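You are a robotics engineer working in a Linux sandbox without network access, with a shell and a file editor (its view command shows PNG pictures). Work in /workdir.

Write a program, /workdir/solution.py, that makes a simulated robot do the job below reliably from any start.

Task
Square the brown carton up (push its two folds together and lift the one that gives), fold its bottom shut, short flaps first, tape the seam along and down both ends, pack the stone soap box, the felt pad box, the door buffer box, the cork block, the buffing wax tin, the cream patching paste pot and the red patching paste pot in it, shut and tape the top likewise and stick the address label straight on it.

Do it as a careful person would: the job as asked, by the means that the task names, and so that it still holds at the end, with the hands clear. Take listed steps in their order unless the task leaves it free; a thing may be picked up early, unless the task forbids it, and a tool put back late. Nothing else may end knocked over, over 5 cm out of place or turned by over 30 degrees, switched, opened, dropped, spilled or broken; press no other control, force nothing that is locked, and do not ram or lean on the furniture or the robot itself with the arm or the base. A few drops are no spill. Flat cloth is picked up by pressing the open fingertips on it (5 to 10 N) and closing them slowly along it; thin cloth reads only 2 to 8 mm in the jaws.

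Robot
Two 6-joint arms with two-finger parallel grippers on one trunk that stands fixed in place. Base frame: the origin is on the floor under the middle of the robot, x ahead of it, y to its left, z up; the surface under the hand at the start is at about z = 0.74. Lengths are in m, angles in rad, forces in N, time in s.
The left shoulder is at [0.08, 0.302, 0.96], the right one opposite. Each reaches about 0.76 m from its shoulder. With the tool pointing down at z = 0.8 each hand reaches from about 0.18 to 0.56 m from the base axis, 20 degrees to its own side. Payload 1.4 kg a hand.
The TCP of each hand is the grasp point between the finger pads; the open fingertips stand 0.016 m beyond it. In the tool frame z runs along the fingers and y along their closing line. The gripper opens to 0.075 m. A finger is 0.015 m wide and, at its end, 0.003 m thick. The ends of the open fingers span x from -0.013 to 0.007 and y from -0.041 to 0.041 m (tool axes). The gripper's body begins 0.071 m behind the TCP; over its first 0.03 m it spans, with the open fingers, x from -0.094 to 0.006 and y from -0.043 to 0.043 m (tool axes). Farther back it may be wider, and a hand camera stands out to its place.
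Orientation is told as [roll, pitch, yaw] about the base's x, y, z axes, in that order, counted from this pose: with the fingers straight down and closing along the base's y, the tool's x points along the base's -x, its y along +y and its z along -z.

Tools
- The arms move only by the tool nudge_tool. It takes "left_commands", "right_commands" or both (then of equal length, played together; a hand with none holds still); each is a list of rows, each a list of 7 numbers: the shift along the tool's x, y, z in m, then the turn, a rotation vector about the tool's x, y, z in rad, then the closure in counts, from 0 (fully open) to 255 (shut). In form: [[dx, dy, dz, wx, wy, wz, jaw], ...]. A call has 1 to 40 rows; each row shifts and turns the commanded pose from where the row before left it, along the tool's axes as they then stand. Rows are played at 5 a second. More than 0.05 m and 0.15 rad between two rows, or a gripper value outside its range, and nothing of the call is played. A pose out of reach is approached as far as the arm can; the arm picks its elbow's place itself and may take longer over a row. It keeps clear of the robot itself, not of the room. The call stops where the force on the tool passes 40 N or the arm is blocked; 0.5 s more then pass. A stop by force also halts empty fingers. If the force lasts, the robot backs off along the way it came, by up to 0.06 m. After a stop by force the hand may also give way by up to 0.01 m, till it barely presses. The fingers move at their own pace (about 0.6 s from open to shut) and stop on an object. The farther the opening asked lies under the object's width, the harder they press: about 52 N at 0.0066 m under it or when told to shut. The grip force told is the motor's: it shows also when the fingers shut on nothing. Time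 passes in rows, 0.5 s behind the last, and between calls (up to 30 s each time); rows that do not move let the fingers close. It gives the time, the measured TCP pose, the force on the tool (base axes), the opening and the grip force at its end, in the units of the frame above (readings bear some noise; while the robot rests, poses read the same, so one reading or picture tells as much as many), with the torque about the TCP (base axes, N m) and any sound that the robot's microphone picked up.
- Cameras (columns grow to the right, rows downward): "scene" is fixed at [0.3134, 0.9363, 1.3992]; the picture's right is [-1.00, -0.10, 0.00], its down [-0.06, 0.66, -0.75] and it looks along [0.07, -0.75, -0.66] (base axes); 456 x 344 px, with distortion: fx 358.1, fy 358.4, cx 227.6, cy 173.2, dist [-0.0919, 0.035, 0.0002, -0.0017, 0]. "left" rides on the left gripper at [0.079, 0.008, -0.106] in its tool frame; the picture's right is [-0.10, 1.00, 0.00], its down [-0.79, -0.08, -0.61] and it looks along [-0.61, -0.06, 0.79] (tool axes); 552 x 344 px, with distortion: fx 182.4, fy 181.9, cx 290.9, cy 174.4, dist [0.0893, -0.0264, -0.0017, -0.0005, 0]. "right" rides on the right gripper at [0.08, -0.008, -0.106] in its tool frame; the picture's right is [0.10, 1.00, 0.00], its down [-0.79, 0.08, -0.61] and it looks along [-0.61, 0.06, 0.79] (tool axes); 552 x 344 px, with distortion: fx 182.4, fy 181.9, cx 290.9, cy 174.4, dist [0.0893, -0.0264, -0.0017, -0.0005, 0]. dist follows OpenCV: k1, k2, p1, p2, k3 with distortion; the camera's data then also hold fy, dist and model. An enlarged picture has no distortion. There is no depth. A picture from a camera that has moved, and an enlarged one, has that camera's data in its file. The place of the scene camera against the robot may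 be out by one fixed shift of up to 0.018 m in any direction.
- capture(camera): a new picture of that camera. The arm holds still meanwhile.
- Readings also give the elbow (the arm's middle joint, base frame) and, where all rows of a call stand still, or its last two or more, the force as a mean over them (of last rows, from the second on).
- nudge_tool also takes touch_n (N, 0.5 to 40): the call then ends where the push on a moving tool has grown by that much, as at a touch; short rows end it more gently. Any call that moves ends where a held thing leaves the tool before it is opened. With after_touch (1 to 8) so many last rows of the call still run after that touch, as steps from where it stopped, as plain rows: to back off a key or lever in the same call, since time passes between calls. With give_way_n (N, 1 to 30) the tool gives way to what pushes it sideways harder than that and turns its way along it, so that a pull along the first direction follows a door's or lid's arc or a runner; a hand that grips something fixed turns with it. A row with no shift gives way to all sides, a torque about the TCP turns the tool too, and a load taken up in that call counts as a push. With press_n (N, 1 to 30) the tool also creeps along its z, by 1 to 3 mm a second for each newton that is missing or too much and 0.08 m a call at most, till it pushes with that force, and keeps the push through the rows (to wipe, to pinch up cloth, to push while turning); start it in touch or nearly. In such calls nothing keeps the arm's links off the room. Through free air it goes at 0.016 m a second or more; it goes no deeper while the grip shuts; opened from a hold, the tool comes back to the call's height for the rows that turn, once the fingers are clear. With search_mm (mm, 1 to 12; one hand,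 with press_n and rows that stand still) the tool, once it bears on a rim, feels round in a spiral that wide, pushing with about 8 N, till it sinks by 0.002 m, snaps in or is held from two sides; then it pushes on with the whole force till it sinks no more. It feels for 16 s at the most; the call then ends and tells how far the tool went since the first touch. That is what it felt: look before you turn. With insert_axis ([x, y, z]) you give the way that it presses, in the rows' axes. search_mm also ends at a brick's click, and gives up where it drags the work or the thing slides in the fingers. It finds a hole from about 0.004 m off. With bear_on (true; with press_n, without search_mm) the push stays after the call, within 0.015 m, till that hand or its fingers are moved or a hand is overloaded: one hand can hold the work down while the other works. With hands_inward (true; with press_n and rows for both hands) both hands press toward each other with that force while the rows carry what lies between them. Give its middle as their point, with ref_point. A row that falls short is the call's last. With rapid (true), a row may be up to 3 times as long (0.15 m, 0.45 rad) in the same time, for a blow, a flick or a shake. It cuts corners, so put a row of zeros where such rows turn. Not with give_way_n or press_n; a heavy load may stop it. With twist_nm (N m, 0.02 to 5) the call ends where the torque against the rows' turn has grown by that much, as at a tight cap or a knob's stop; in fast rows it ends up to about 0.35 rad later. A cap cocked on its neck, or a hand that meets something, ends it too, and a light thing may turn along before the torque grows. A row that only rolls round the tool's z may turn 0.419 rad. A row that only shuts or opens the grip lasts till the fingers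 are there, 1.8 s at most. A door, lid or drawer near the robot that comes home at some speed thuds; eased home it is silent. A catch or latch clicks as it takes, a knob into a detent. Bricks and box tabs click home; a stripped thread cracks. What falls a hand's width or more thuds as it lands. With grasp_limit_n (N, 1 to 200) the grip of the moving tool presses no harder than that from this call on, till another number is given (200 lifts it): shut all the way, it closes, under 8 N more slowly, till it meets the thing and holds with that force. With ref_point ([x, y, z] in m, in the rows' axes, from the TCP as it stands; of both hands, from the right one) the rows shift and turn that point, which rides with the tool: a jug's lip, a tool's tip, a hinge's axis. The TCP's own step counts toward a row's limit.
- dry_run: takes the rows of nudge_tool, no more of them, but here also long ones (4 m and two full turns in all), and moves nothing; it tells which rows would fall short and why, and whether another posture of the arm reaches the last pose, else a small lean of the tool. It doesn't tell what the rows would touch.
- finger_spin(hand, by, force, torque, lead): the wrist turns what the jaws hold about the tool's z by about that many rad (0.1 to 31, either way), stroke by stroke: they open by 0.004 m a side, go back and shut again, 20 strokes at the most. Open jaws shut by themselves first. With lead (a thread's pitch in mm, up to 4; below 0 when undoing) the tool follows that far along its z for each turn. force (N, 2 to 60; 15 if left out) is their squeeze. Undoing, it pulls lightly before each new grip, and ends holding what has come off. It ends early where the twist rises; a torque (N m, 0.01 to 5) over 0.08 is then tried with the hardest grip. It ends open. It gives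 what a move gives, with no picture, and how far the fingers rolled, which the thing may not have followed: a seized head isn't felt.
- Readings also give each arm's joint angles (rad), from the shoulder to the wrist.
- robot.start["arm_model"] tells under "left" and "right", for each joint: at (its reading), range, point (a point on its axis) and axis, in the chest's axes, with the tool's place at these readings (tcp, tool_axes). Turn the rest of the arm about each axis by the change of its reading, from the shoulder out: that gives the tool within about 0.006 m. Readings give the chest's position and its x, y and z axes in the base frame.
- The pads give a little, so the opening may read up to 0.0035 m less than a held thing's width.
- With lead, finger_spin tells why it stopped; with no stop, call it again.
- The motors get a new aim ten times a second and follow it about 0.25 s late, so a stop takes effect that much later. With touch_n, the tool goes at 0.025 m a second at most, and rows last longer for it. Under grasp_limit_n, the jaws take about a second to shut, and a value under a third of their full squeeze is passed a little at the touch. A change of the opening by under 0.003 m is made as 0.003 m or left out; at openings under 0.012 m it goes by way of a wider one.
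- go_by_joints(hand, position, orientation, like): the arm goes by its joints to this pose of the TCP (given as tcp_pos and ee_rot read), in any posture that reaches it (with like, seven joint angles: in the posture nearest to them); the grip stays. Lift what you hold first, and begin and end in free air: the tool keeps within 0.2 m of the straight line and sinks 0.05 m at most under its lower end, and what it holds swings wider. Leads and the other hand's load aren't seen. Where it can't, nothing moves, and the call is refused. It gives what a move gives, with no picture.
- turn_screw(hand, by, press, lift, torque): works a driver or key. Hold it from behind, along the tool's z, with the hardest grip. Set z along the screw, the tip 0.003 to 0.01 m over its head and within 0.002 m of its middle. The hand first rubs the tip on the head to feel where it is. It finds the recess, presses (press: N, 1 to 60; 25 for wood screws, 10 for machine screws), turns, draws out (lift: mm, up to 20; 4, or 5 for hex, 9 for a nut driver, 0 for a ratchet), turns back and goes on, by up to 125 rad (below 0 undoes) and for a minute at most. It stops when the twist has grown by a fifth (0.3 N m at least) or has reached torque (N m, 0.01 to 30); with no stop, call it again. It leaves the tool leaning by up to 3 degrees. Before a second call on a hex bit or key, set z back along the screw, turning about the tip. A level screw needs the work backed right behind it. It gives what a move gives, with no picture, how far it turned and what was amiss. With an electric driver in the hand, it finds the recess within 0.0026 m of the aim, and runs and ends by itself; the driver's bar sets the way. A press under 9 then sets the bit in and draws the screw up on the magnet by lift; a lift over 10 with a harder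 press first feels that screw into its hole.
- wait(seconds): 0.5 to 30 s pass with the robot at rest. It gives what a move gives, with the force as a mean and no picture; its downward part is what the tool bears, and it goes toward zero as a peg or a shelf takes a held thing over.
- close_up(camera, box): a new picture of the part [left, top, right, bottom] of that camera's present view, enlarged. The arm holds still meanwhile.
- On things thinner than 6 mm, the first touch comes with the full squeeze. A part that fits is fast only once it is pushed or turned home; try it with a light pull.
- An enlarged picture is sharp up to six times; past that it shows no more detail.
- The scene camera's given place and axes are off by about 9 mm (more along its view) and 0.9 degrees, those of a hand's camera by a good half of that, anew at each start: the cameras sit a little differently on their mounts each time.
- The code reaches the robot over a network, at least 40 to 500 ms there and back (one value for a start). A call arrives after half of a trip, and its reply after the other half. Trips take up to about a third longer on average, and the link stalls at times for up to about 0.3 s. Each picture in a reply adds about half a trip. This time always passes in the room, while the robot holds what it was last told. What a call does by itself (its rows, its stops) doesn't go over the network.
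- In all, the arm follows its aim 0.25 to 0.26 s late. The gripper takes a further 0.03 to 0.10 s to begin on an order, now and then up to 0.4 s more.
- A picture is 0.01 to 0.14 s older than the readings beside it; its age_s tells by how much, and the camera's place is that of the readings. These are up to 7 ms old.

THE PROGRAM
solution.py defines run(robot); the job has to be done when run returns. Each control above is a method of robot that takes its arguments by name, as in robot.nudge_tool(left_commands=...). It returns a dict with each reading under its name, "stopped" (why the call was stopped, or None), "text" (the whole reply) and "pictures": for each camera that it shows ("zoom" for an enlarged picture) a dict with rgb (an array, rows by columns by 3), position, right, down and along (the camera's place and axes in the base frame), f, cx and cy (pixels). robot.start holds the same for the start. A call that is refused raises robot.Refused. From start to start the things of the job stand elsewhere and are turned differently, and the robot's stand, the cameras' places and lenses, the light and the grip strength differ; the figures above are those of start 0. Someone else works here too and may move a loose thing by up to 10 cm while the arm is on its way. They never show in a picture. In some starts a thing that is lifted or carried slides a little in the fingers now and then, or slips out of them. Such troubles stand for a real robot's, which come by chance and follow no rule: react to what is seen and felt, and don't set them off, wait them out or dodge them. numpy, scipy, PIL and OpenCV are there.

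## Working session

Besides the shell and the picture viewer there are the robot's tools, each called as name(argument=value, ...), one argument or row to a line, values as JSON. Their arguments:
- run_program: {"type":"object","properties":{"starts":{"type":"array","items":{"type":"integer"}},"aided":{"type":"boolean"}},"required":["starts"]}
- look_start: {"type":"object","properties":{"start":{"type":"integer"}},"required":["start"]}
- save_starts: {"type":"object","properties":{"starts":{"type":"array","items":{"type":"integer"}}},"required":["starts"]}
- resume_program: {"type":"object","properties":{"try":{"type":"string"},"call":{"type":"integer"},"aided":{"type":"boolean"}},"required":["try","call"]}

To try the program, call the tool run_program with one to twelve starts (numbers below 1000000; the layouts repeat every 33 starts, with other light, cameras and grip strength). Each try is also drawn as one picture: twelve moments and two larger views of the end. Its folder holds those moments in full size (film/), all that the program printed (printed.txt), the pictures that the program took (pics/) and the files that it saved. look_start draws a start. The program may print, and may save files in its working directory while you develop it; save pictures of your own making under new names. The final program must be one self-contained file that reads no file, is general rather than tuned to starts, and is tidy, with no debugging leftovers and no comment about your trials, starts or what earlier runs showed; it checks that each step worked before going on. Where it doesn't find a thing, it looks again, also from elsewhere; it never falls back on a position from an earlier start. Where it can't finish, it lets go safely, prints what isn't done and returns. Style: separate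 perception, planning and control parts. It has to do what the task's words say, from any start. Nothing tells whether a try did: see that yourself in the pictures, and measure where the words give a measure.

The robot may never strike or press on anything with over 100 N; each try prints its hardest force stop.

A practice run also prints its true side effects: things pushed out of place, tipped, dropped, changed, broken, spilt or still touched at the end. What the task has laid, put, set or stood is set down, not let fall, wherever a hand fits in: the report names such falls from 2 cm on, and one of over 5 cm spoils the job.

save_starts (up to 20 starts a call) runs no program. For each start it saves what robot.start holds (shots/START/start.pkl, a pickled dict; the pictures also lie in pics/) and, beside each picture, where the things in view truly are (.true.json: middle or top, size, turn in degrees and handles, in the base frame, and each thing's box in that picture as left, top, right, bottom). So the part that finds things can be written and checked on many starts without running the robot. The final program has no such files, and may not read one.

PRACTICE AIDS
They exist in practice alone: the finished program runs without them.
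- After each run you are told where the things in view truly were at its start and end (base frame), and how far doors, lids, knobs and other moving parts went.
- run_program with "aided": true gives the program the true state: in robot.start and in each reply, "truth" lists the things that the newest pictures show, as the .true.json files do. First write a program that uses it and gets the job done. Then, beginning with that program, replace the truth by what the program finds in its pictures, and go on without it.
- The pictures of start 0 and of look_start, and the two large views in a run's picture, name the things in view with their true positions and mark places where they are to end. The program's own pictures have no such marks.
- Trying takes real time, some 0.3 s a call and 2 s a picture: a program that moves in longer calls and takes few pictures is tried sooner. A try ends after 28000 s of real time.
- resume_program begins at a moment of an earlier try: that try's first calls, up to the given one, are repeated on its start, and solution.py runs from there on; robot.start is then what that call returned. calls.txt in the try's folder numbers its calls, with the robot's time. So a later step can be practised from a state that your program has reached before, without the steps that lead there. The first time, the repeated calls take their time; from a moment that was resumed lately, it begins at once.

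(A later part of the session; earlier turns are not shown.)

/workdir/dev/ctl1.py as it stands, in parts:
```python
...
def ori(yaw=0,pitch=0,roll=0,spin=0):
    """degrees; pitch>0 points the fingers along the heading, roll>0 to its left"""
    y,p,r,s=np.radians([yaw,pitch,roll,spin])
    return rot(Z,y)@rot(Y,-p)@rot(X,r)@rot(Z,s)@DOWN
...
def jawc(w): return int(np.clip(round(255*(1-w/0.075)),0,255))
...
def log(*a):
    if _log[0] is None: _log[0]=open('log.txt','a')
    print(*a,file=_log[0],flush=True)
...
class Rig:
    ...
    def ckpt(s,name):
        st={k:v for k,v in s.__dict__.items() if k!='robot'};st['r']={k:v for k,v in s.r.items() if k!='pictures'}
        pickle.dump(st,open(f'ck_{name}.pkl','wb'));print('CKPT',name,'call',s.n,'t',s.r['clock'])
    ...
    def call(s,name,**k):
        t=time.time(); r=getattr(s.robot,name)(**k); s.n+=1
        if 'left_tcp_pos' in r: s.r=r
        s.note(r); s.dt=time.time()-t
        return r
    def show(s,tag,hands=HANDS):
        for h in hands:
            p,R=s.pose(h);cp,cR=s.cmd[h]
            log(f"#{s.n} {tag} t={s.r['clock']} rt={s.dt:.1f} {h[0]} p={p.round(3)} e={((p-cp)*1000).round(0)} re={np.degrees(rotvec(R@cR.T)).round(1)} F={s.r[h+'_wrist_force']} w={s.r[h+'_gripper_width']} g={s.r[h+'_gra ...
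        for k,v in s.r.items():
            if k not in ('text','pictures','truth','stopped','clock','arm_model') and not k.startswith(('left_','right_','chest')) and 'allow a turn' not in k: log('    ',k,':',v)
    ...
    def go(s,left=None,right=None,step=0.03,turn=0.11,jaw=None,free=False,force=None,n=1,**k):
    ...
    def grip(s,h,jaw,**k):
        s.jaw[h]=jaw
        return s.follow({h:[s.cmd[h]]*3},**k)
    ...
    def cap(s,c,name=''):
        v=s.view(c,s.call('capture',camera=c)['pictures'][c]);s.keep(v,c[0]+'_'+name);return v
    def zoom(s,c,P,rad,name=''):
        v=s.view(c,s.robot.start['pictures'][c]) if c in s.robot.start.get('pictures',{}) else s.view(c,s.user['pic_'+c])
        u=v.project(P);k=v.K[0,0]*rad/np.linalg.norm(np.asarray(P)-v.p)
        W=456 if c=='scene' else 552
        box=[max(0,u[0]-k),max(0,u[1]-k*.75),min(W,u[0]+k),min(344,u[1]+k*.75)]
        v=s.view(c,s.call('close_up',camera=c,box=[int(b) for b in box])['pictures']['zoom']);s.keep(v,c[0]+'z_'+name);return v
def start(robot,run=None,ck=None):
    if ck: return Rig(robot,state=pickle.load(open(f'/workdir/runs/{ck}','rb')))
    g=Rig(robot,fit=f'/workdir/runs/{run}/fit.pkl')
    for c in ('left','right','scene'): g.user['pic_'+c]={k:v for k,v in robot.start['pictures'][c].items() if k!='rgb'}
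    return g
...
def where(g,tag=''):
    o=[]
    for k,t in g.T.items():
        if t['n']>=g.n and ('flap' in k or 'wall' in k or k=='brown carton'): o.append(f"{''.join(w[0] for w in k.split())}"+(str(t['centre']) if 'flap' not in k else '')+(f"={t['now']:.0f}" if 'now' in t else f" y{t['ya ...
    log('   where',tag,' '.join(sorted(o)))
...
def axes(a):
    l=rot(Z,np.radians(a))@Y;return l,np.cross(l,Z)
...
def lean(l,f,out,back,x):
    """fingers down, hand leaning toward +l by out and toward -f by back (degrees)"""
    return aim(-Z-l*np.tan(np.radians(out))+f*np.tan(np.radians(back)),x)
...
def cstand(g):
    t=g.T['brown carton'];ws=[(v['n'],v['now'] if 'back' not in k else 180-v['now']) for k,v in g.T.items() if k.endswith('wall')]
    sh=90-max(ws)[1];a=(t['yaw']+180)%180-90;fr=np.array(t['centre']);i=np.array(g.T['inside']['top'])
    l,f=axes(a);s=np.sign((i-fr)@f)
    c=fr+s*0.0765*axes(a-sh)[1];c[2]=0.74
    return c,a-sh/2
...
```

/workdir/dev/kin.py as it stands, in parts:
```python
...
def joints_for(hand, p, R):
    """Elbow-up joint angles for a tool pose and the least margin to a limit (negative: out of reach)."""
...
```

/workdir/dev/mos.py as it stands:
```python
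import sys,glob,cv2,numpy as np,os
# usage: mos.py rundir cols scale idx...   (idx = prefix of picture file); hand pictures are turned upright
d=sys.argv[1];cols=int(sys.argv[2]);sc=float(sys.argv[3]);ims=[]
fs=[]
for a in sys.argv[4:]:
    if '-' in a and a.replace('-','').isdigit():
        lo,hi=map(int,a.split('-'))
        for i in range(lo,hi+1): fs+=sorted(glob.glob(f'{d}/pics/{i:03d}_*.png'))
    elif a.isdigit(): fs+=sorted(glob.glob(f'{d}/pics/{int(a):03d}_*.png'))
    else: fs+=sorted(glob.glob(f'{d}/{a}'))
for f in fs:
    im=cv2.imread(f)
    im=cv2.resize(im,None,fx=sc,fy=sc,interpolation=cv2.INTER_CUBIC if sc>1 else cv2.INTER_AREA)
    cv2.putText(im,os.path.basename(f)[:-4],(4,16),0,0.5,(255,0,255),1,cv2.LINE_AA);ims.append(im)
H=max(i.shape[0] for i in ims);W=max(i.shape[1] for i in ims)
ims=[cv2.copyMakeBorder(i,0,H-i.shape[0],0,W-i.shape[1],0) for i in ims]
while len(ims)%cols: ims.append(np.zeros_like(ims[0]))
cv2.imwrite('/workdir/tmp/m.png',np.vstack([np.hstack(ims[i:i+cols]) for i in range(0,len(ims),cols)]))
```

```bash
cd /workdir; cut -c1-190 runs/027_start9/log.txt | sed 's/btf=[-0-9]* //; s/ftf=[-0-9]* //; s/rtf=[-0-9]* //; s/ltf=[-0-9]* //; s/ rt=[0-9.]*//; s/ g=[-0-9.]*//' | head -120; python3 dev/mos.py runs/027_start9 3 1 'v/*.png'
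```

```text
   where  bbf=0 bc[0.482, 0.049, 0.742] y-92.0 t0 bw[0.482, 0.047, 0.895]=91 fbf=0 lbf=1 lw[0.486, 0.16, 0.819]=89 rbf=0 rw[0.479, -0.064, 0.819]=89
   where  bbf=-1 bc[0.484, 0.048, 0.752] y-92.0 t5 bw[0.498, 0.043, 0.905]=92 fbf=0 lbf=1 lw[0.494, 0.158, 0.829]=88 rbf=0 rw[0.488, -0.066, 0.829]=88
#72 pinch t=136.3 l p=[0.438 0.05  0.962] e=[ 1. -1. -2.] re=[-0.2  0.  -0.1] F=[-0.5, -2.2, -4.0] w=0.0028
   where  bbf=-2 bc[0.495, 0.049, 0.779] y-92.0 t18 bw[0.543, 0.038, 0.924]=94 fbf=0 lbf=1 lw[0.523, 0.155, 0.852]=86 rbf=0
#73 35 t=137.9 l p=[0.443 0.049 0.999] e=[-0. -1. -6.] re=[0.2 0.7 0.2] F=[0.6, -0.2, -4.2] w=0.0028
   where  bbf=-0 bc[0.441, 0.049, 0.815] y-92.0 t37 bw[0.532, 0.037, 0.938]=94 fbf=0 lbf=1 lw[0.49, 0.155, 0.877]=86 rbf=0
#74 55 t=139.7 l p=[0.435 0.051 1.021] e=[-3.  1. -7.] re=[0.7 0.8 0.2] F=[-6.6, 2.5, -3.8] w=0.0028
   where  bbf=-1 bc[0.368, 0.055, 0.846] y-92.0 t56 bw[0.495, 0.041, 0.932]=94 fbf=0 lbf=1 lw[0.435, 0.16, 0.89]=86 rbf=0
#75 70 t=141.3 l p=[0.453 0.061 1.024] e=[-2.  2. -6.] re=[0.9 0.4 0.3] F=[-6.3, 3.3, -4.9] w=0.0028
   where  bbf=-1 bc[0.341, 0.052, 0.868] y-83.0 t71 bw[0.486, 0.059, 0.919]=94 fbf=0 lbf=1 lw[0.401, 0.167, 0.895]=86 rbf=0
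#76 85 t=143.6 l p=[0.501 0.023 0.995] e=[ 0.  3. -3.] re=[ 0.7 -0.2  0. ] F=[-8.5, 5.2, -4.9] w=0.0028
   where  bbf=-1 bc[0.37, -0.038, 0.866] y-59.0 t84 bw[0.51, 0.024, 0.881]=97 fbf=0 lbf=1 rbf=0 rw[0.497, -0.103, 0.873]=83
#77 90 t=144.8 l p=[0.519 0.033 0.982] e=[0. 4. 4.] re=[ 0.2 -0.7  0.5] F=[-10.9, 4.4, -3.0] w=0.0028
   where  bbf=-1 bc[0.377, -0.035, 0.867] y-59.0 t90 bw[0.518, 0.027, 0.867]=98 fbf=0 lbf=1 rbf=0 rw[0.506, -0.1, 0.867]=82
#78 90 t=145.8 l p=[0.518 0.032 0.981] e=[ 0.  2. 11.] re=[-0.1 -1.   0.3] F=[6.1, -2.8, 8.7] w=0.0028
   where  bbf=-1 bc[0.378, -0.035, 0.867] y-59.0 t90 bw[0.518, 0.026, 0.866]=98 fbf=0 lbf=1 rbf=0 rw[0.506, -0.1, 0.867]=82
#79 press t=146.9 l p=[0.52  0.032 0.984] e=[ 1.  3. 14.] re=[-0.3 -1.5  0.3] F=[2.8, -1.6, 10.3] w=0.0028
   where  bbf=-1 bc[0.378, -0.035, 0.866] y-59.0 t90 bw[0.518, 0.026, 0.866]=98 fbf=0 lbf=1 rbf=0 rw[0.506, -0.1, 0.866]=82
[ 0.4483 -0.0047  0.74  ] 27.15
  CLIPPED ['row 16 (row 16: the arm would meet the other arm; short by 0.019 m and 0.105 rad)']
  CLIPPED ['row 1 (row 1: the arm would meet the other arm; short by 0.027 m and 0.052 rad)']
  CLIPPED ['row 1 (row 1: the arm would meet the other arm; short by 0.031 m and 0.017 rad)']
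#83 pre t=152.5 l p=[0.52  0.032 0.984] e=[ 1.  2. 14.] re=[-0.5 -1.6  0.2] F=[3.4, -1.0, 9.9] w=0.0028
#83 pre t=152.5 r p=[0.424 0.026 1.033] e=[0. 0. 0.] re=[0. 0. 0.] F=[-5.8, -7.1, -5.6] w=0.0
     right hand out of reach, approached as far as the arm can : row 1 (row 1: the arm would meet the other arm; short by 0.031 m and 0.017 rad)
   where  bbf=-1 bc[0.378, -0.035, 0.867] y-59.0 t90 bw[0.518, 0.026, 0.866]=98 fbf=0 lbf=1 rbf=0 rw[0.506, -0.1, 0.867]=82
  CLIPPED ['row 1 (row 1: the arm would meet the other arm; short by 0.011 m and 0.017 rad)']
#84 0 t=153.3 l p=[0.52  0.031 0.985] e=[ 2.  2. 15.] re=[-0.6 -1.6  0.1] F=[2.0, -1.0, 9.8] w=0.0028
#84 0 t=153.3 r p=[0.424 0.026 1.032] e=[0. 0. 0.] re=[0. 0. 0.] F=[-5.5, -7.3, -6.0] w=0.0
     right hand out of reach, approached as far as the arm can : row 1 (row 1: the arm would meet the other arm; short by 0.011 m and 0.017 rad)
   where  bbf=-1 bc[0.378, -0.035, 0.867] y-59.0 t90 bw[0.518, 0.026, 0.866]=98 fbf=0 lbf=1 rbf=0 rw[0.506, -0.1, 0.867]=82
  CLIPPED ['row 1 (row 1: the arm would meet the other arm; short by 0.011 m and 0.017 rad)']
#85 20 t=154.1 l p=[0.52  0.031 0.985] e=[ 2.  2. 15.] re=[-0.6 -1.6  0.2] F=[3.0, -0.3, 8.9] w=0.0028
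#85 20 t=154.1 r p=[0.424 0.026 1.032] e=[0. 0. 0.] re=[0. 0. 0.] F=[-6.1, -8.2, -6.3] w=0.0
     right hand out of reach, approached as far as the arm can : row 1 (row 1: the arm would meet the other arm; short by 0.011 m and 0.017 rad)
   where  bbf=-1 bc[0.378, -0.035, 0.867] y-59.0 t90 bw[0.518, 0.026, 0.866]=98 fbf=0 lbf=1 rbf=0 rw[0.506, -0.1, 0.867]=82
  CLIPPED ['row 1 (row 1: the arm would meet the other arm; short by 0.014 m and 0.035 rad)']
#86 40 t=154.9 l p=[0.52  0.031 0.984] e=[ 2.  2. 14.] re=[-0.6 -1.6  0.2] F=[2.3, -1.1, 8.9] w=0.0028
#86 40 t=154.9 r p=[0.424 0.026 1.032] e=[0. 0. 0.] re=[0. 0. 0.] F=[-6.8, -6.8, -5.1] w=0.0
     right hand out of reach, approached as far as the arm can : row 1 (row 1: the arm would meet the other arm; short by 0.014 m and 0.035 rad)
   where  bbf=-1 bc[0.378, -0.035, 0.867] y-59.0 t90 bw[0.518, 0.026, 0.866]=98 fbf=0 lbf=1 rbf=0 rw[0.506, -0.1, 0.867]=82
  CLIPPED ['row 1 (row 1: the arm would meet the other arm; short by 0.016 m and 0.052 rad)']
#87 60 t=155.7 l p=[0.52  0.031 0.984] e=[ 2.  2. 14.] re=[-0.6 -1.6  0.2] F=[2.5, -0.6, 9.0] w=0.0028
#87 60 t=155.7 r p=[0.424 0.026 1.032] e=[0. 0. 0.] re=[0. 0. 0.] F=[-5.9, -6.3, -4.6] w=0.0
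     right hand out of reach, approached as far as the arm can : row 1 (row 1: the arm would meet the other arm; short by 0.016 m and 0.052 rad)
   where  bbf=-1 bc[0.378, -0.035, 0.867] y-59.0 t90 bw[0.518, 0.026, 0.866]=98 fbf=0 lbf=1 rbf=0 rw[0.506, -0.1, 0.867]=82
  CLIPPED ['row 1 (row 1: the arm would meet the other arm; short by 0.015 m and 0.052 rad)']
#88 80 t=156.6 l p=[0.52  0.032 0.984] e=[ 1.  2. 14.] re=[-0.5 -1.5  0.2] F=[1.6, -0.3, 9.0] w=0.0028
#88 80 t=156.6 r p=[0.424 0.026 1.032] e=[0. 0. 0.] re=[0. 0. 0.] F=[-6.5, -5.8, -4.8] w=0.0
     right hand out of reach, approached as far as the arm can : row 1 (row 1: the arm would meet the other arm; short by 0.015 m and 0.052 rad)
   where  bbf=-1 bc[0.378, -0.035, 0.867] y-59.0 t90 bw[0.518, 0.026, 0.866]=98 fbf=0 lbf=1 rbf=0 rw[0.506, -0.1, 0.867]=82
  CLIPPED ['row 1 (row 1: the arm would meet the other arm; short by 0.014 m and 0.052 rad)']
#89 100 t=157.4 l p=[0.519 0.032 0.983] e=[ 1.  3. 13.] re=[-0.5 -1.4  0.3] F=[1.9, -0.5, 10.6] w=0.0028
#89 100 t=157.4 r p=[0.424 0.026 1.033] e=[0. 0. 0.] re=[0. 0. 0.] F=[-5.8, -6.0, -4.3] w=0.0
     right hand out of reach, approached as far as the arm can : row 1 (row 1: the arm would meet the other arm; short by 0.014 m and 0.052 rad)
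   where  bbf=-1 bc[0.378, -0.035, 0.867] y-59.0 t90 bw[0.518, 0.026, 0.866]=98 fbf=0 lbf=1 rbf=0 rw[0.506, -0.1, 0.867]=82
  CLIPPED ['row 1 (row 1: the arm would meet the other arm; short by 0.015 m and 0.052 rad)']
#90 120 t=158.2 l p=[0.52  0.032 0.983] e=[ 1.  3. 13.] re=[-0.5 -1.4  0.3] F=[-1.9, 0.4, 7.9] w=0.0028
#90 120 t=158.2 r p=[0.424 0.026 1.033] e=[0. 0. 0.] re=[0. 0. 0.] F=[-6.4, -6.3, -5.0] w=0.0
     right hand out of reach, approached as far as the arm can : row 1 (row 1: the arm would meet the other arm; short by 0.015 m and 0.052 rad)
   where  bbf=-1 bc[0.378, -0.035, 0.867] y-59.0 t90 bw[0.518, 0.026, 0.866]=98 fbf=0 lbf=1 rbf=0 rw[0.506, -0.1, 0.867]=82
  CLIPPED ['row 1 (row 1: the arm would meet the other arm; short by 0.02 m and 0.052 rad)']
#91 140 t=159.0 l p=[0.519 0.032 0.983] e=[ 1.  3. 13.] re=[-0.5 -1.3  0.3] F=[-2.8, 1.5, 5.5] w=0.0028
#91 140 t=159.0 r p=[0.424 0.026 1.033] e=[0. 0. 0.] re=[0. 0. 0.] F=[-5.1, -6.6, -4.0] w=0.0
     right hand out of reach, approached as far as the arm can : row 1 (row 1: the arm would meet the other arm; short by 0.02 m and 0.052 rad)
   where  bbf=-1 bc[0.378, -0.035, 0.867] y-59.0 t90 bw[0.519, 0.027, 0.866]=98 fbf=0 lbf=1 rbf=0 rw[0.506, -0.1, 0.867]=82
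   where 20s bbf=-1 bc[0.378, -0.035, 0.867] y-59.0 t90 bw[0.519, 0.027, 0.866]=98 fbf=0 lbf=1 rbf=0 rw[0.506, -0.1, 0.867]=82
  CLIPPED ['row 1 (row 1: the arm would meet the other arm; short by 0.019 m and 0.052 rad)']
   where 110 bbf=-1 bc[0.378, -0.035, 0.867] y-59.0 t90 bw[0.519, 0.027, 0.866]=98 fbf=0 lbf=1 rbf=0 rw[0.506, -0.1, 0.867]=82
  CLIPPED ['row 1 (row 1: the arm would meet the other arm; short by 0.017 m and 0.052 rad)']
   where 80 bbf=-1 bc[0.378, -0.035, 0.867] y-59.0 t90 bw[0.519, 0.027, 0.866]=98 fbf=0 lbf=1 rbf=0 rw[0.506, -0.1, 0.867]=82
  CLIPPED ['row 1 (row 1: the arm would meet the other arm; short by 0.018 m and 0.052 rad)']
   where 50 bbf=-1 bc[0.378, -0.035, 0.867] y-59.0 t90 bw[0.519, 0.027, 0.866]=98 fbf=0 lbf=1 rbf=0 rw[0.506, -0.1, 0.867]=82
  CLIPPED ['row 1 (row 1: the arm would meet the other arm; short by 0.013 m and 0.087 rad)']
   where  bbf=-1 bc[0.378, -0.035, 0.867] y-59.0 t90 bw[0.519, 0.027, 0.866]=98 fbf=0 lbf=1 rbf=0 rw[0.506, -0.1, 0.867]=82
#100 pre t=187.3 l p=[0.52  0.031 0.983] e=[ 2.  2. 13.] re=[-0.8 -1.4  0.2] F=[0.7, 0.3, 8.0] w=0.0028
#100 pre t=187.3 r p=[ 0.52  -0.133  0.977] e=[ 1. -2. -1.] re=[-1.2  0.4  0.4] F=[-3.0, -1.2, 0.8] w=0.0
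   where  bbf=-1 bc[0.378, -0.035, 0.867] y-59.0 t90 bw[0.519, 0.027, 0.866]=98 fbf=0 lbf=1 rbf=0 rw[0.506, -0.1, 0.867]=82
#101 0 t=188.6 l p=[0.519 0.03  0.983] e=[ 1.  1. 13.] re=[-0.8 -1.4  0.1] F=[3.2, 0.7, 9.5] w=0.0028
#101 0 t=188.6 r p=[ 0.505 -0.101  0.981] e=[-6. 11.  2.] re=[0.2 0.5 1.9] F=[-10.3, -3.0, -4.4] w=0.0
   where  bbf=-1 bc[0.372, -0.019, 0.867] y-59.0 t90 bw[0.519, 0.027, 0.866]=104 fbf=0 lbf=1 rbf=2 rw[0.503, -0.092, 0.867]=76
#102 20 t=189.8 l p=[0.519 0.03  0.984] e=[ 1.  1. 14.] re=[-0.9 -1.4  0. ] F=[1.9, 0.8, 9.6] w=0.0028
#102 20 t=189.8 r p=[ 0.499 -0.086  0.981] e=[-4. 10.  3.] re=[1.1 0.4 1.5] F=[-7.8, -3.9, -1.4] w=0.0
   where  bbf=-1 bc[0.368, 0.0, 0.866] y-59.0 t90 bw[0.519, 0.027, 0.866]=112 fbf=0 lbf=1 rbf=5 rw[0.501, -0.083, 0.866]=68
#103 40 t=191.0 l p=[0.52  0.031 0.984] e=[ 1.  1. 14.] re=[-0.9 -1.5  0. ] F=[1.2, -0.2, 8.5] w=0.0028
#103 40 t=191.0 r p=[ 0.494 -0.082  0.974] e=[-1. -1.  3.] re=[-0.1  0.5  0.2] F=[9.8, 0.2, 8.5] w=0.0
   where  bbf=-1 bc[0.367, 0.003, 0.866] y-59.0 t90 bw[0.519, 0.027, 0.866]=113 fbf=0 lbf=1 rbf=9 rw[0.5, -0.081, 0.866]=67
#104 60 t=192.2 l p=[0.521 0.032 0.983] e=[ 2.  2. 13.] re=[-0.9 -1.6  0.2] F=[-0.4, 1.5, 6.8] w=0.003
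#104 60 t=192.2 r p=[ 0.495 -0.077  0.975] e=[ 6. -9. 16.] re=[-0.6 -2.  -1. ] F=[-7.8, -8.0, 3.7] w=0.0
   where  bbf=-2 bc[0.367, 0.01, 0.866] y-59.0 t90 bw[0.519, 0.027, 0.866]=115 fbf=0 lbf=1 rbf=10 rw[0.5, -0.078, 0.866]=65
#105 80 t=193.4 l p=[0.523 0.032 0.983] e=[ 4.  3. 13.] re=[-1.  -1.8  0.4] F=[0.0, 1.3, 6.3] w=0.003
#105 80 t=193.4 r p=[ 0.496 -0.075  0.977] e=[ 10. -15.  34.] re=[-0.6 -4.2 -1.2] F=[-6.4, -8.1, 9.3] w=0.0
   where  bbf=-2 bc[0.369, 0.012, 0.866] y-59.0 t90 bw[0.521, 0.028, 0.866]=116 fbf=0 lbf=1 rbf=10 rw[0.502, -0.076, 0.866]=64
#106 100 t=194.7 l p=[0.524 0.033 0.983] e=[ 5.  3. 13.] re=[-1.  -2.   0.6] F=[2.2, 0.2, 6.5] w=0.003
#106 100 t=194.7 r p=[ 0.497 -0.076  0.975] e=[ 12. -19.  50.] re=[-0.6 -6.  -1.5] F=[-6.9, -8.0, 14.8] w=0.0
   where  bbf=-2 bc[0.37, 0.012, 0.866] y-59.0 t90 bw[0.522, 0.029, 0.866]=116 fbf=0 lbf=1 rbf=10 rw[0.503, -0.075, 0.866]=64
#107 120 t=195.9 l p=[0.525 0.034 0.983] e=[ 6.  5. 13.] re=[-1.4 -1.7  0.9] F=[2.5, 0.0, 6.0] w=0.003
#107 120 t=195.9 r p=[ 0.501 -0.079  0.949] e=[ 14. -19.  42.] re=[-1.4 -5.4 -1.9] F=[0.2, -3.1, 13.6] w=0.0
   where  bbf=-3 bc[0.37, 0.041, 0.866] y-59.0 t90 bw[0.522, 0.029, 0.866]=127 fbf=0 lbf=1 rbf=8 rw[0.503, -0.061, 0.866]=53
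#108 140 t=197.1 l p=[0.525 0.034 0.983] e=[ 7.  5. 13.] re=[-1.4 -1.9  1. ] F=[1.3, -0.8, 6.2] w=0.003
#108 140 t=197.1 r p=[ 0.504 -0.086  0.943] e=[ 12. -18.  51.] re=[-0.4 -5.  -1.5] F=[-8.5, -5.3, 14.4] w=0.0
   where  bbf=-3 bc[0.37, 0.041, 0.866] y-59.0 t90 bw[0.523, 0.03, 0.866]=127 fbf=0 lbf=1 rbf=8 rw[0.504, -0.061, 0.866]=53
   where 110 bbf=-4 bc[0.369, 0.047, 0.866] y-59.0 t90 bw[0.52, 0.028, 0.866]=130 fbf=0 rbf=8 rw[0.502, -0.058, 0.866]=50
   where 80 bbf=-2 bc[0.371, 0.062, 0.867] y-59.0 t90 bw[0.52, 0.028, 0.866]=136 fbf=0 rbf=5 rw[0.503, -0.051, 0.867]=44
   where 50 bbf=-1 bc[0.368, 0.033, 0.868] y-59.0 t91 bw[0.521, 0.028, 0.866]=124 fbf=0 lbf=1 rbf=2 rw[0.502, -0.065, 0.867]=56
   where  bbf=-1 bc[0.372, -0.009, 0.87] y-59.0 t91 bw[0.521, 0.028, 0.866]=108 fbf=0 lbf=1 rbf=1 rw[0.504, -0.086, 0.868]=72
```

View /workdir/tmp/m.png

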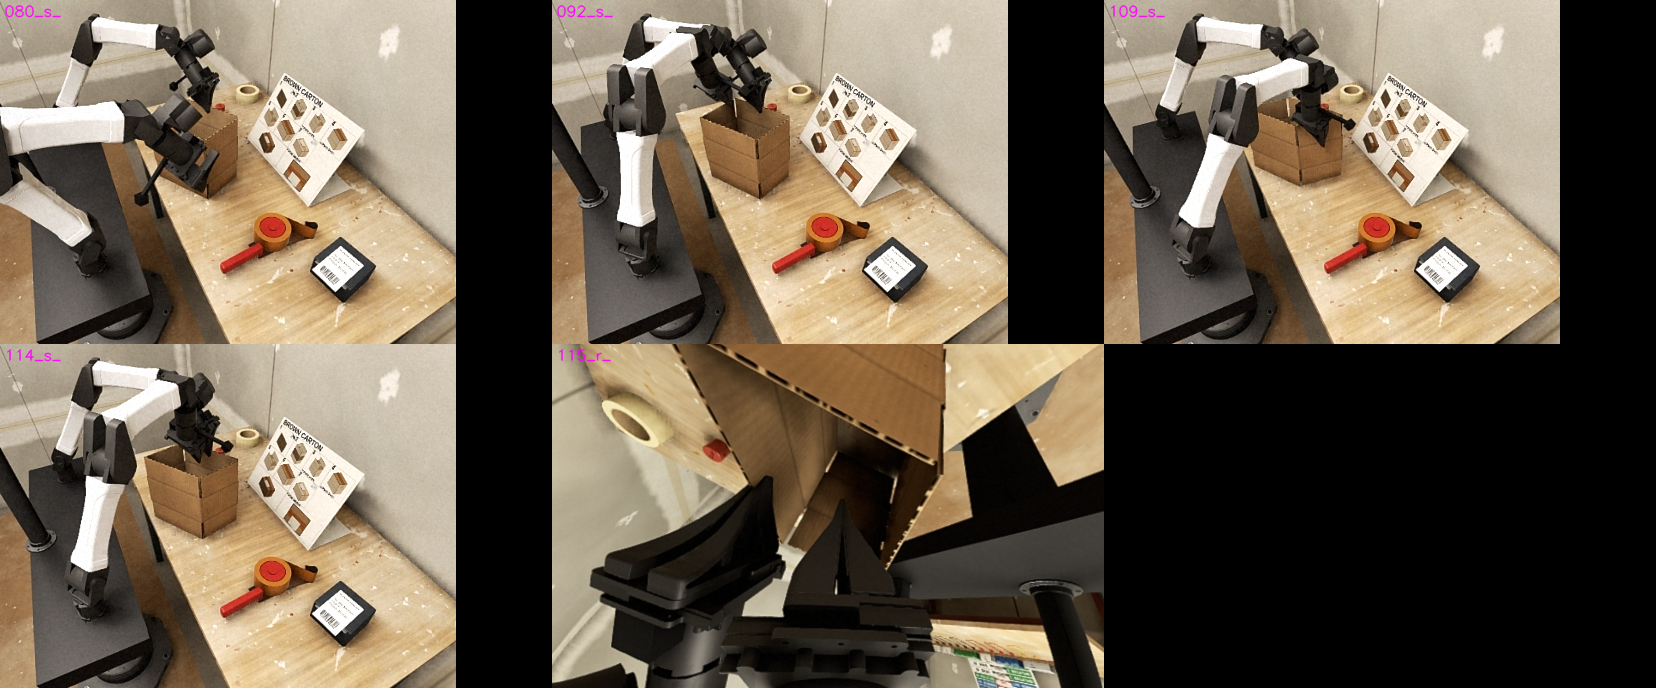

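```bash
cd /workdir; cat > solution.py <<'EOF'
import sys; sys.path.insert(0,'/workdir/dev')
from ctl1 import *
def rp(s,c,a,al,hz,lift=0.0,df=0.0):
    l,f=axes(a);t=np.radians(al)
    e=Z*np.cos(t)-s*l*np.sin(t);n=Z*np.sin(t)+s*l*np.cos(t)
    H=np.array([c[0],c[1],hz])+s*l*0.112+f*df
    be=np.interp(al,[0,70,100,140],[22,22,15,10]);sl=np.radians(42.4-be)
    p=H+e*0.0755+(s*l*np.cos(sl)-Z*np.sin(sl))*0.03
    if al>70: p=H+e*0.046+n*0.003
    for back in range(0,60,2):
        R=lean(-s*l,f,be,back,s*l);P=(p+Z*lift-R@[-0.006,0,0.016],R)
        if joints_for('right',*P)[1]>0.12: break
    log('   back',back)
    return P
def run(robot):
    g=start(robot,ck='027_start9/ck_hold.pkl')
    g.grip('left',jawc(0.04),grasp_limit_n=200);p,R=g.cmd['left']
    g.go(left=(p-R[:,2]*0.07,R),force={'left':np.zeros(3)})
    g.go(left=([0.36,0.3,1.0],ori(-20,30,0)),jaw=255);where(g)
    c,a=cstand(g);log(c,a);l,f=axes(a);hz=0.9125
    for s in (1,-1):
        g.go(right=rp(s,c,a,0,hz,lift=0.05),jaw=255)
        g.go(right=rp(s,c,a,0,hz,lift=0.015));g.show('pre',['right']);where(g)
        g.zoom('scene',np.r_[c[:2],0.95],0.16)
        for al in (0,15,30,45,60,80,100,120,140):
            g.go(right=rp(s,c,a,al,hz),step=0.01,force={'right':-Z*4});g.show(f'{al}',['right']);where(g)
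            if al in(30,140): g.zoom('scene',np.r_[c[:2],0.95],0.16)
        if s==1: g.call('wait',seconds=20);where(g,'20s')
        for al in (110,80,50):
            g.go(right=rp(s,c,a,al,hz),step=0.015,force={'right':np.zeros(3)});where(g,al)
        g.go(right=rp(s,c,a,30,hz,lift=0.06));where(g)
        c,a=cstand(g);log(c,a);l,f=axes(a)
    g.cap('scene');g.cap('right')
    g.ckpt('short')
EOF
cat > dev/lg.sh <<'EOF'
#!/bin/bash
d=$(ls -d /workdir/runs/${1}_* | head -1)
sed 's/btf=[-0-9]* //; s/ftf=[-0-9]* //; s/rtf=[-0-9]* //; s/ltf=[-0-9]* //; s/ rt=[0-9.]*//; s/ g=[-0-9.]*//; s/ re=\[[^]]*\]//; s/bw\[[^]]*\]=[0-9]* //; s/  */ /g' $d/log.txt | grep -v 'out of reach, app' | cut -c1-170 | uniq | head -${2:-70}
EOF
chmod +x dev/lg.sh
```

```text
(no output)
```

resume_program(
  try="runs/027_start9",
  call=80,
  aided=true,
)

```text
start 9: the program ran to its end; ended at 236 s after 42 calls; force stops 0; side effects: none; picture: runs/028_start9/film.png
truly, at the start (base frame, m): brown carton middle [0.498, -0.03, 0.742], turned -98.0 degrees; stone soap box middle [0.429, 0.272, 0.754], turned -140.0 degrees; brown carton inside top [0.454, -0.024, 0.818], turned -98.0 degrees; felt pad box middle [0.559, 0.254, 0.756], turned 136.0 degrees; door buffer box middle [0.51, 0.42, 0.752], turned 135.0 degrees; cork block middle [0.682, 0.232, 0.753], turned 36.0 degrees; buffing wax tin middle [0.374, 0.162, 0.755], turned 38.0 degrees; patching paste pot middle [0.417, 0.404, 0.76], turned 57.0 degrees; patching paste pot middle [0.702, 0.341, 0.76], turned -101.0 degrees; address label middle [0.611, -0.557, 0.815], turned -79.0 degrees; brown carton front bottom flap middle [0.41, -0.018, 0.742], turned to 0.0 degrees (shut 90.0, open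 0.0); brown carton back bottom flap middle [0.389, -0.166, 0.751], turned to 0.0 degrees (shut 90.0, open 0.0); brown carton left bottom flap middle [0.419, 0.016, 0.748], turned to 0.0 degrees (shut 90.0, open 0.0); brown carton back wall middle [0.477, -0.179, 0.751], turned to 178.0 degrees (shut 90.0, open 0.0); brown carton left wall middle [0.503, 0.005, 0.748], turned to 2.0 degrees (shut 90.0, open 0.0); brown carton right wall middle [0.472, -0.214, 0.744], turned to 2.0 degrees (shut 90.0, open 0.0)
truly, at the end (base frame, m): brown carton middle [0.349, -0.144, 0.866], turned -65.0 degrees; stone soap box middle [0.429, 0.272, 0.754], turned -140.0 degrees; brown carton inside top [0.418, -0.111, 0.911], turned -65.0 degrees; felt pad box middle [0.559, 0.254, 0.756], turned 136.0 degrees; door buffer box middle [0.51, 0.42, 0.752], turned 135.0 degrees; cork block middle [0.682, 0.232, 0.753], turned 36.0 degrees; buffing wax tin middle [0.375, 0.202, 0.755], turned 35.0 degrees; patching paste pot middle [0.417, 0.404, 0.76], turned 57.0 degrees; patching paste pot middle [0.702, 0.341, 0.76], turned -101.0 degrees; address label middle [0.611, -0.557, 0.815], turned -79.0 degrees; brown carton back bottom flap middle [0.494, -0.09, 0.955], turned to -0.7 degrees (shut 90.0, open 0.0); brown carton front bottom flap middle [0.348, -0.144, 0.955], turned to -1.2 degrees (shut 90.0, open 0.0); brown carton left bottom flap middle [0.382, -0.038, 0.943], turned to 37.9 degrees (shut 90.0, open 0.0); brown carton back wall middle [0.493, -0.091, 0.866], turned to 95.3 degrees (shut 90.0, open 0.0); brown carton right bottom flap middle [0.469, -0.219, 0.951], turned to -1.4 degrees (shut 90.0, open 0.0); brown carton left wall middle [0.374, -0.016, 0.866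], turned to 84.7 degrees (shut 90.0, open 0.0)
truly, parts that move: brown carton front bottom flap turns from 90 (shut) to 0 (open) degrees: 0 at the start, -2.9 to 0.2 on the way, -1.2 at the end; brown carton back bottom flap turns from 90 (shut) to 0 (open) degrees: 0 at the start, -1.5 to 0 on the way, -0.7 at the end; brown carton left bottom flap turns from 90 (shut) to 0 (open) degrees: 0 at the start, -0.9 to 66.4 on the way, 37.9 at the end; brown carton back wall turns from 90 (shut) to 0 (open) degrees: 178 at the start, 90.6 to 178 on the way, 95.3 at the end; brown carton left wall turns from 90 (shut) to 0 (open) degrees: 2 at the start, 2 to 89.4 on the way, 84.7 at the end; brown carton right wall turns from 90 (shut) to 0 (open) degrees: 2 at the start, 2 to 89.4 on the way, 84.7 at the end; brown carton back top flap turns from 90 (shut) to 0 (open) degrees: 0 at the start, 0 to 0 on the way, 0 at the end; brown carton right top flap turns from 90 (shut) to 0 (open) degrees: 0 at the start, 0 to 0 on the way, 0 at the end
CKPT short call 122 t 236.1
```

```bash
cd /workdir; dev/lg.sh 028 100; python3 dev/mos.py runs/028_start9 4 0.9 'v/*.png'
```

```text
 where bc[0.378, -0.036, 0.866] y-59.0 t90 fbf=0 lbf=1 lw[0.39, 0.091, 0.866]=82 rbf=0 rw[0.506, -0.1, 0.866]=82
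[ 0.4483 -0.0057 0.74 ] 27.15
 back 16
 back 10
#85 pre t=158.0 r p=[0.382 0.117 1.008] e=[ 0. -0. -2.] F=[-9.5, -5.5, -4.4] w=0.0
 where bbf=-1 bc[0.378, -0.036, 0.866] y-59.0 t90 fbf=0 lbf=1 lw[0.39, 0.091, 0.866]=82
 back 8
#87 0 t=159.4 r p=[0.381 0.119 1.003] e=[-1. 1. 8.] F=[-7.1, -5.2, 4.9] w=0.0
 where bbf=-1 bc[0.378, -0.035, 0.867] y-59.0 t90 fbf=0 lbf=-1 lw[0.39, 0.092, 0.866]=82
 back 6
#88 15 t=160.6 r p=[0.388 0.107 1.003] e=[-4. 7. 11.] F=[-8.5, -4.0, 2.0] w=0.0
 where bbf=-1 bc[0.378, -0.035, 0.866] y-59.0 t90 fbf=0 lbf=9 lw[0.391, 0.092, 0.866]=82
 back 6
#89 30 t=161.8 r p=[0.393 0.094 0.999] e=[-8. 10. 15.] F=[5.1, 5.5, 11.0] w=0.0
 where bbf=-1 bc[0.378, -0.035, 0.866] y-59.0 t90 fbf=0 lbf=18 lw[0.391, 0.092, 0.866]=82
 back 4
#91 45 t=163.1 r p=[0.404 0.075 0.987] e=[-4. 4. 14.] F=[-3.1, -2.1, 5.9] w=0.0
 where bbf=-1 bc[0.379, -0.035, 0.866] y-59.0 t90 fbf=-3 lbf=39 lw[0.392, 0.092, 0.866]=82
 back 2
#92 60 t=164.3 r p=[0.413 0.06 0.966] e=[-1. 0. 9.] F=[-1.1, 1.0, 7.1] w=0.0
 where bbf=-1 bc[0.377, -0.037, 0.866] y-61.0 t90 fbf=-3 lbf=59 lw[0.393, 0.093, 0.866]=86 rbf=0
 back 2
#93 80 t=165.7 r p=[0.416 0.057 0.947] e=[-1. 2. 7.] F=[-0.3, 1.2, 4.8] w=0.0
 where bbf=-1 bc[0.391, -0.067, 0.866] y-60.0 t90 fbf=-2 lbf=62 lw[0.405, 0.065, 0.866]=86
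 back 0
#94 100 t=166.8 r p=[0.412 0.068 0.941] e=[-5. 14. 16.] F=[-7.8, -3.6, 4.3] w=0.0
 where bbf=-1 bc[0.391, -0.067, 0.866] y-60.0 t90 fbf=-2 lbf=61 lw[0.405, 0.064, 0.866]=86
 back 0
#95 120 t=168.1 r p=[0.409 0.072 0.936] e=[-6. 13. 27.] F=[-0.1, -0.7, 13.8] w=0.0
 where bbf=-1 bc[0.393, -0.071, 0.866] y-60.0 t90 fbf=-2 lbf=62 lw[0.407, 0.06, 0.866]=86
 back 0
#96 140 t=169.3 r p=[0.402 0.085 0.934] e=[-8. 17. 38.] F=[-2.5, -2.0, 15.1] w=0.0
 where bbf=-1 bc[0.388, -0.061, 0.875] y-61.0 t90 fbf=-2 lbf=66 lw[0.402, 0.07, 0.865]=87
 where 20s bbf=-1 bc[0.387, -0.06, 0.876] y-61.0 t90 fbf=-2 lbf=66 lw[0.402, 0.071, 0.865]=87
 back 0
 where 110 bbf=-1 bc[0.398, -0.078, 0.866] y-61.0 t90 fbf=-2 lbf=61 lw[0.412, 0.053, 0.866]=87
 back 2
 where 80 bbf=-1 bc[0.401, -0.088, 0.866] y-60.0 t90 fbf=-2 lbf=60 lw[0.414, 0.043, 0.866]=86
 back 4
 where 50 bbf=-1 bc[0.401, -0.088, 0.866] y-60.0 t90 fbf=-2 lbf=41 lw[0.414, 0.043, 0.866]=86
 back 14
 where bbf=-1 bc[0.401, -0.088, 0.866] y-60.0 t90 fbf=-2 lbf=38 lw[0.414, 0.043, 0.866]=86
[ 0.4697 -0.0543 0.74 ] 28.049999999999997
 back 14
 !! limit right 3 [0. 0. 0. 0. 0. 0.1]
 !! limit right 4 [0. 0. 0. 0. 0. 0.2]
 !! limit right 5 [0. 0. 0. 0. 0. 0.3]
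 !! limit right 6 [0. 0. 0. 0. 0. 0.4]
 !! limit right 7 [0. 0. 0. 0. 0. 0.5]
 !! limit right 8 [0. 0. 0. 0. 0. 0.61]
 !! limit right 9 [0. 0. 0. 0. 0. 0.71]
 !! limit right 10 [0. 0. 0. 0. 0. 0.81]
 !! limit right 11 [0. 0. 0. 0. 0. 0.91]
 !! limit right 12 [0. 0. 0. 0. 0. 1.01]
 !! limit right 13 [ 0. 0. 0. 0. 0. -1.09]
 !! limit right 14 [ 0. 0. 0. 0. 0. -0.97]
 !! limit right 15 [ 0. 0. 0. 0. 0. -0.87]
 !! limit right 16 [ 0. 0. 0. 0. 0. -0.76]
 !! limit right 17 [ 0. 0. 0. 0. 0. -0.66]
 !! limit right 18 [ 0. 0. 0. 0. 0. -0.56]
 !! limit right 19 [ 0. 0. 0. 0. 0. -0.46]
 !! limit right 20 [ 0. 0. 0. 0. 0. -0.35]
 !! limit right 21 [ 0. 0. 0. 0. 0. -0.25]
 !! limit right 22 [ 0. 0. 0. 0. 0. -0.15]
 !! limit right 23 [ 0. 0. 0. 0. 0. -0.05]
 CLIPPED ['row 14 (row 14: joint 6 at its end (1 is at the shoulder); short by 0.01 m and 0.052 rad)']
 back 10
 !! limit right 0 [0. 0. 0. 0. 0. 0.11]
 !! limit right 1 [0. 0. 0. 0. 0. 0.22]
 !! limit right 2 [0. 0. 0. 0. 0. 0.32]
 !! limit right 3 [0. 0. 0. 0. 0. 0.43]
 !! limit right 4 [0. 0. 0. 0. 0. 0.54]
 !! limit right 5 [0. 0. 0. 0. 0. 0.65]
 !! limit right 6 [0. 0. 0. 0. 0. 0.76]
 !! limit right 7 [0. 0. 0. 0. 0. 0.88]
 !! limit right 8 [0. 0. 0. 0. 0. 0.99]
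 !! limit right 9 [ 0. 0. 0. 0. 0. -1.11]
 !! limit right 10 [ 0. 0. 0. 0. 0. -0.97]
 !! limit right 11 [ 0. 0. 0. 0. 0. -0.86]
 !! limit right 12 [ 0. 0. 0. 0. 0. -0.74]
 !! limit right 13 [ 0. 0. 0. 0. 0. -0.62]
 !! limit right 14 [ 0. 0. 0. 0. 0. -0.51]
 !! limit right 15 [ 0. 0. 0. 0. 0. -0.4]
 !! limit right 16 [ 0. 0. 0. 0. 0. -0.28]
 !! limit right 17 [ 0. 0. 0. 0. 0. -0.17]
 !! limit right 18 [ 0. 0. 0. 0. 0. -0.07]
 CLIPPED ['row 10 (row 10: joint 6 at its end (1 is at the shoulder); short by 0.023 m and 0.087 rad)']
#104 pre t=201.3 r p=[ 0.458 -0.1 1.004] e=[0. 0. 0.] F=[-1.7, -1.0, -2.6] w=0.0
 where bbf=-1 bc[0.401, -0.088, 0.866] y-60.0 t90 fbf=-2 lbf=38 rbf=0 rw[0.525, -0.152, 0.866]=86
 back 8
 !! limit right 0 [0. 0. 0. 0. 0. 0.12]
 !! limit right 1 [0. 0. 0. 0. 0. 0.23]
 !! limit right 2 [0. 0. 0. 0. 0. 0.35]
 !! limit right 3 [0. 0. 0. 0. 0. 0.46]
 !! limit right 4 [0. 0. 0. 0. 0. 0.58]
 !! limit right 5 [0. 0. 0. 0. 0. 0.7]
 !! limit right 6 [0. 0. 0. 0. 0. 0.82]
 !! limit right 7 [0. 0. 0. 0. 0. 0.95]
 !! limit right 8 [0. 0. 0. 0. 0. 1.07]
 !! limit right 9 [ 0. 0. 0. 0. 0. -1.02]
```

View /workdir/tmp/m.png

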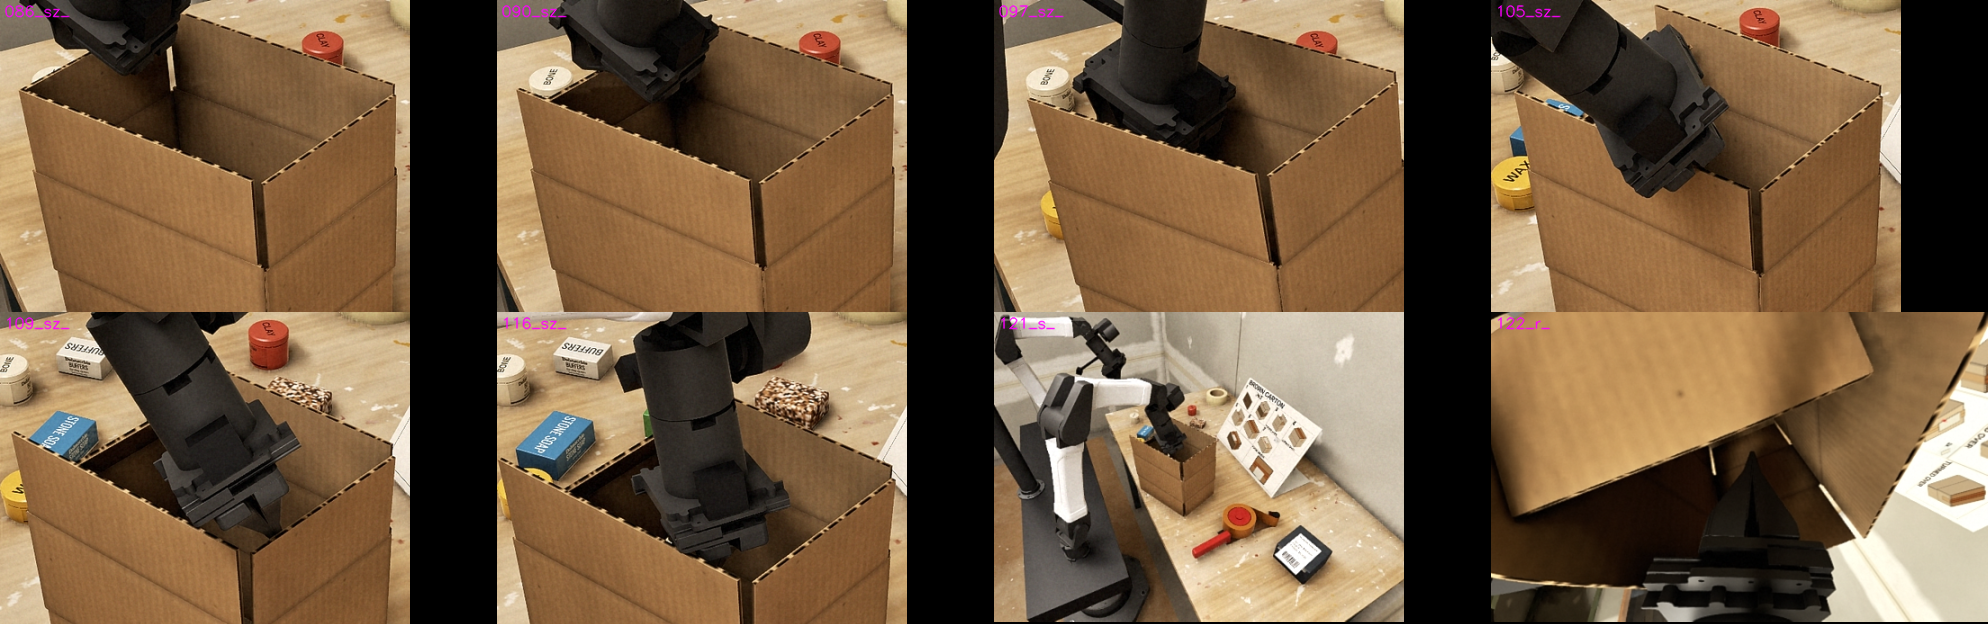

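```bash
cd /workdir; ls runs/018_start9/*.pkl runs/023_start9/*.pkl; cat runs/023_start9/printed.txt | head; grep where runs/023_start9/log.txt | sed 's/btf=[-0-9]* //; s/ftf=[-0-9]* //; s/rtf=[-0-9]* //; s/ltf=[-0-9]* //' | tail -32 | cut -c1-170; tail -22 runs/023_start9/solution.py
```

```text
runs/018_start9/ck_std.pkl
runs/023_start9/ck_short.pkl
CKPT short call 102 t 173.5
   where  bbf=-0 bc[0.383, -0.042, 0.866] y-57.0 t90 bw[0.519, 0.028, 0.866]=96 lbf=2 lw[0.391, 0.087, 0.866]=84 rbf=0 rw[0.512, -0.101, 0.866]=84
   where  bbf=-1 bc[0.382, -0.053, 0.867] y-54.0 t90 bw[0.515, 0.025, 0.866]=96 lbf=9 lw[0.383, 0.077, 0.867]=84 rbf=11 rw[0.514, -0.105, 0.866]=84
   where  bbf=-2 bc[0.382, -0.053, 0.866] y-54.0 t90 bw[0.515, 0.024, 0.866]=96 lbf=20 lw[0.383, 0.077, 0.866]=84 rbf=22 rw[0.514, -0.105, 0.866]=84
   where  bbf=-3 bc[0.382, -0.057, 0.866] y-56.0 t90 bw[0.517, 0.017, 0.866]=96 lbf=31 lw[0.387, 0.073, 0.866]=84 rbf=50 rw[0.513, -0.113, 0.866]=84
   where  bbf=-6 bc[0.374, -0.064, 0.866] y-62.0 t90 bw[0.51, 0.009, 0.866]=90 lbf=46 lw[0.39, 0.071, 0.866]=90 rbf=84 rw[0.495, -0.126, 0.866]=90
   where  bbf=-8 bc[0.377, -0.059, 0.871] y-62.0 t92 bw[0.514, 0.011, 0.866]=91 lbf=63 lw[0.393, 0.075, 0.869]=89 rbf=95 rw[0.498, -0.123, 0.869]=89
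   where  bbf=-6 bc[0.38, -0.052, 0.877] y-62.0 t94 bw[0.519, 0.014, 0.866]=93 lbf=85 lw[0.397, 0.08, 0.872]=87 rbf=99 rw[0.502, -0.118, 0.872]=87
   where  bbf=-1 bc[0.389, -0.05, 0.884] y-62.0 t97 bw[0.525, 0.017, 0.865]=92 lbf=94 lw[0.405, 0.082, 0.875]=88 rbf=112 rw[0.51, -0.115, 0.875]=88
   where  bbf=-0 bc[0.392, -0.052, 0.884] y-62.0 t97 bw[0.527, 0.018, 0.865]=91 lbf=92 lw[0.407, 0.082, 0.875]=89 rbf=128 rw[0.512, -0.115, 0.875]=89
   where  bbf=0 bc[0.396, -0.053, 0.886] y-62.0 t98 bw[0.53, 0.02, 0.865]=90 lbf=91 lw[0.41, 0.082, 0.875]=90 rbf=137 rw[0.516, -0.115, 0.876]=90
   where 120 bbf=-2 bc[0.391, -0.048, 0.884] y-62.0 t97 bw[0.528, 0.019, 0.865]=93 lbf=93 lw[0.406, 0.084, 0.875]=87 rbf=117 rw[0.513, -0.113, 0.875]=87
   where 100 bbf=-3 bc[0.384, -0.051, 0.879] y-62.0 t95 bw[0.522, 0.015, 0.866]=93 lbf=90 lw[0.4, 0.081, 0.873]=87 rbf=106 rw[0.506, -0.117, 0.873]=87
   where 80 bbf=-2 bc[0.382, -0.051, 0.874] y-64.0 t93 bw[0.522, 0.01, 0.866]=93 lbf=73 lw[0.403, 0.08, 0.87]=87 rbf=93 rw[0.501, -0.121, 0.87]=87
   where  bbf=-2 bc[0.388, -0.05, 0.866] y-66.0 t90 bw[0.532, 0.006, 0.866]=93 fbf=-1 lbf=52 lw[0.414, 0.08, 0.866]=87 rbf=74
import sys; sys.path.insert(0,'/workdir/dev')
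from ctl1 import *
def run(robot):
    g=start(robot,ck='022_start9/ck_stand.pkl')
    c,a,l,f=cframe(g);a=30.5;l,f=axes(a);hz=0.9125
    def both(al,**k): return {h:short_pose(h,c,a,al,hz,**k)[0] for h in HANDS}
    def F(al,m): return {h:short_pose(h,c,a,al,hz)[1]*m for h in HANDS}
    g.go(**both(0,r=0.11,gap=0.04,out=45),jaw=255,grasp_limit_n=200);g.show('above')
    g.go(**both(0,gap=0.015));g.show('pre');where(g)
    for al in (0,20,40,60,80,100,120,135,145):
        g.go(**both(al),step=0.01,force=F(al,2));g.show(f'{al}');where(g)
        if al==100: g.cap('scene')
    for al in (120,100,80):
        g.go(**both(al),step=0.01,force=F(al,0));where(g,al)
    g.go(**both(30,r=0.1));where(g)
    g.cap('scene');g.cap('left')
    g.ckpt('short')
```

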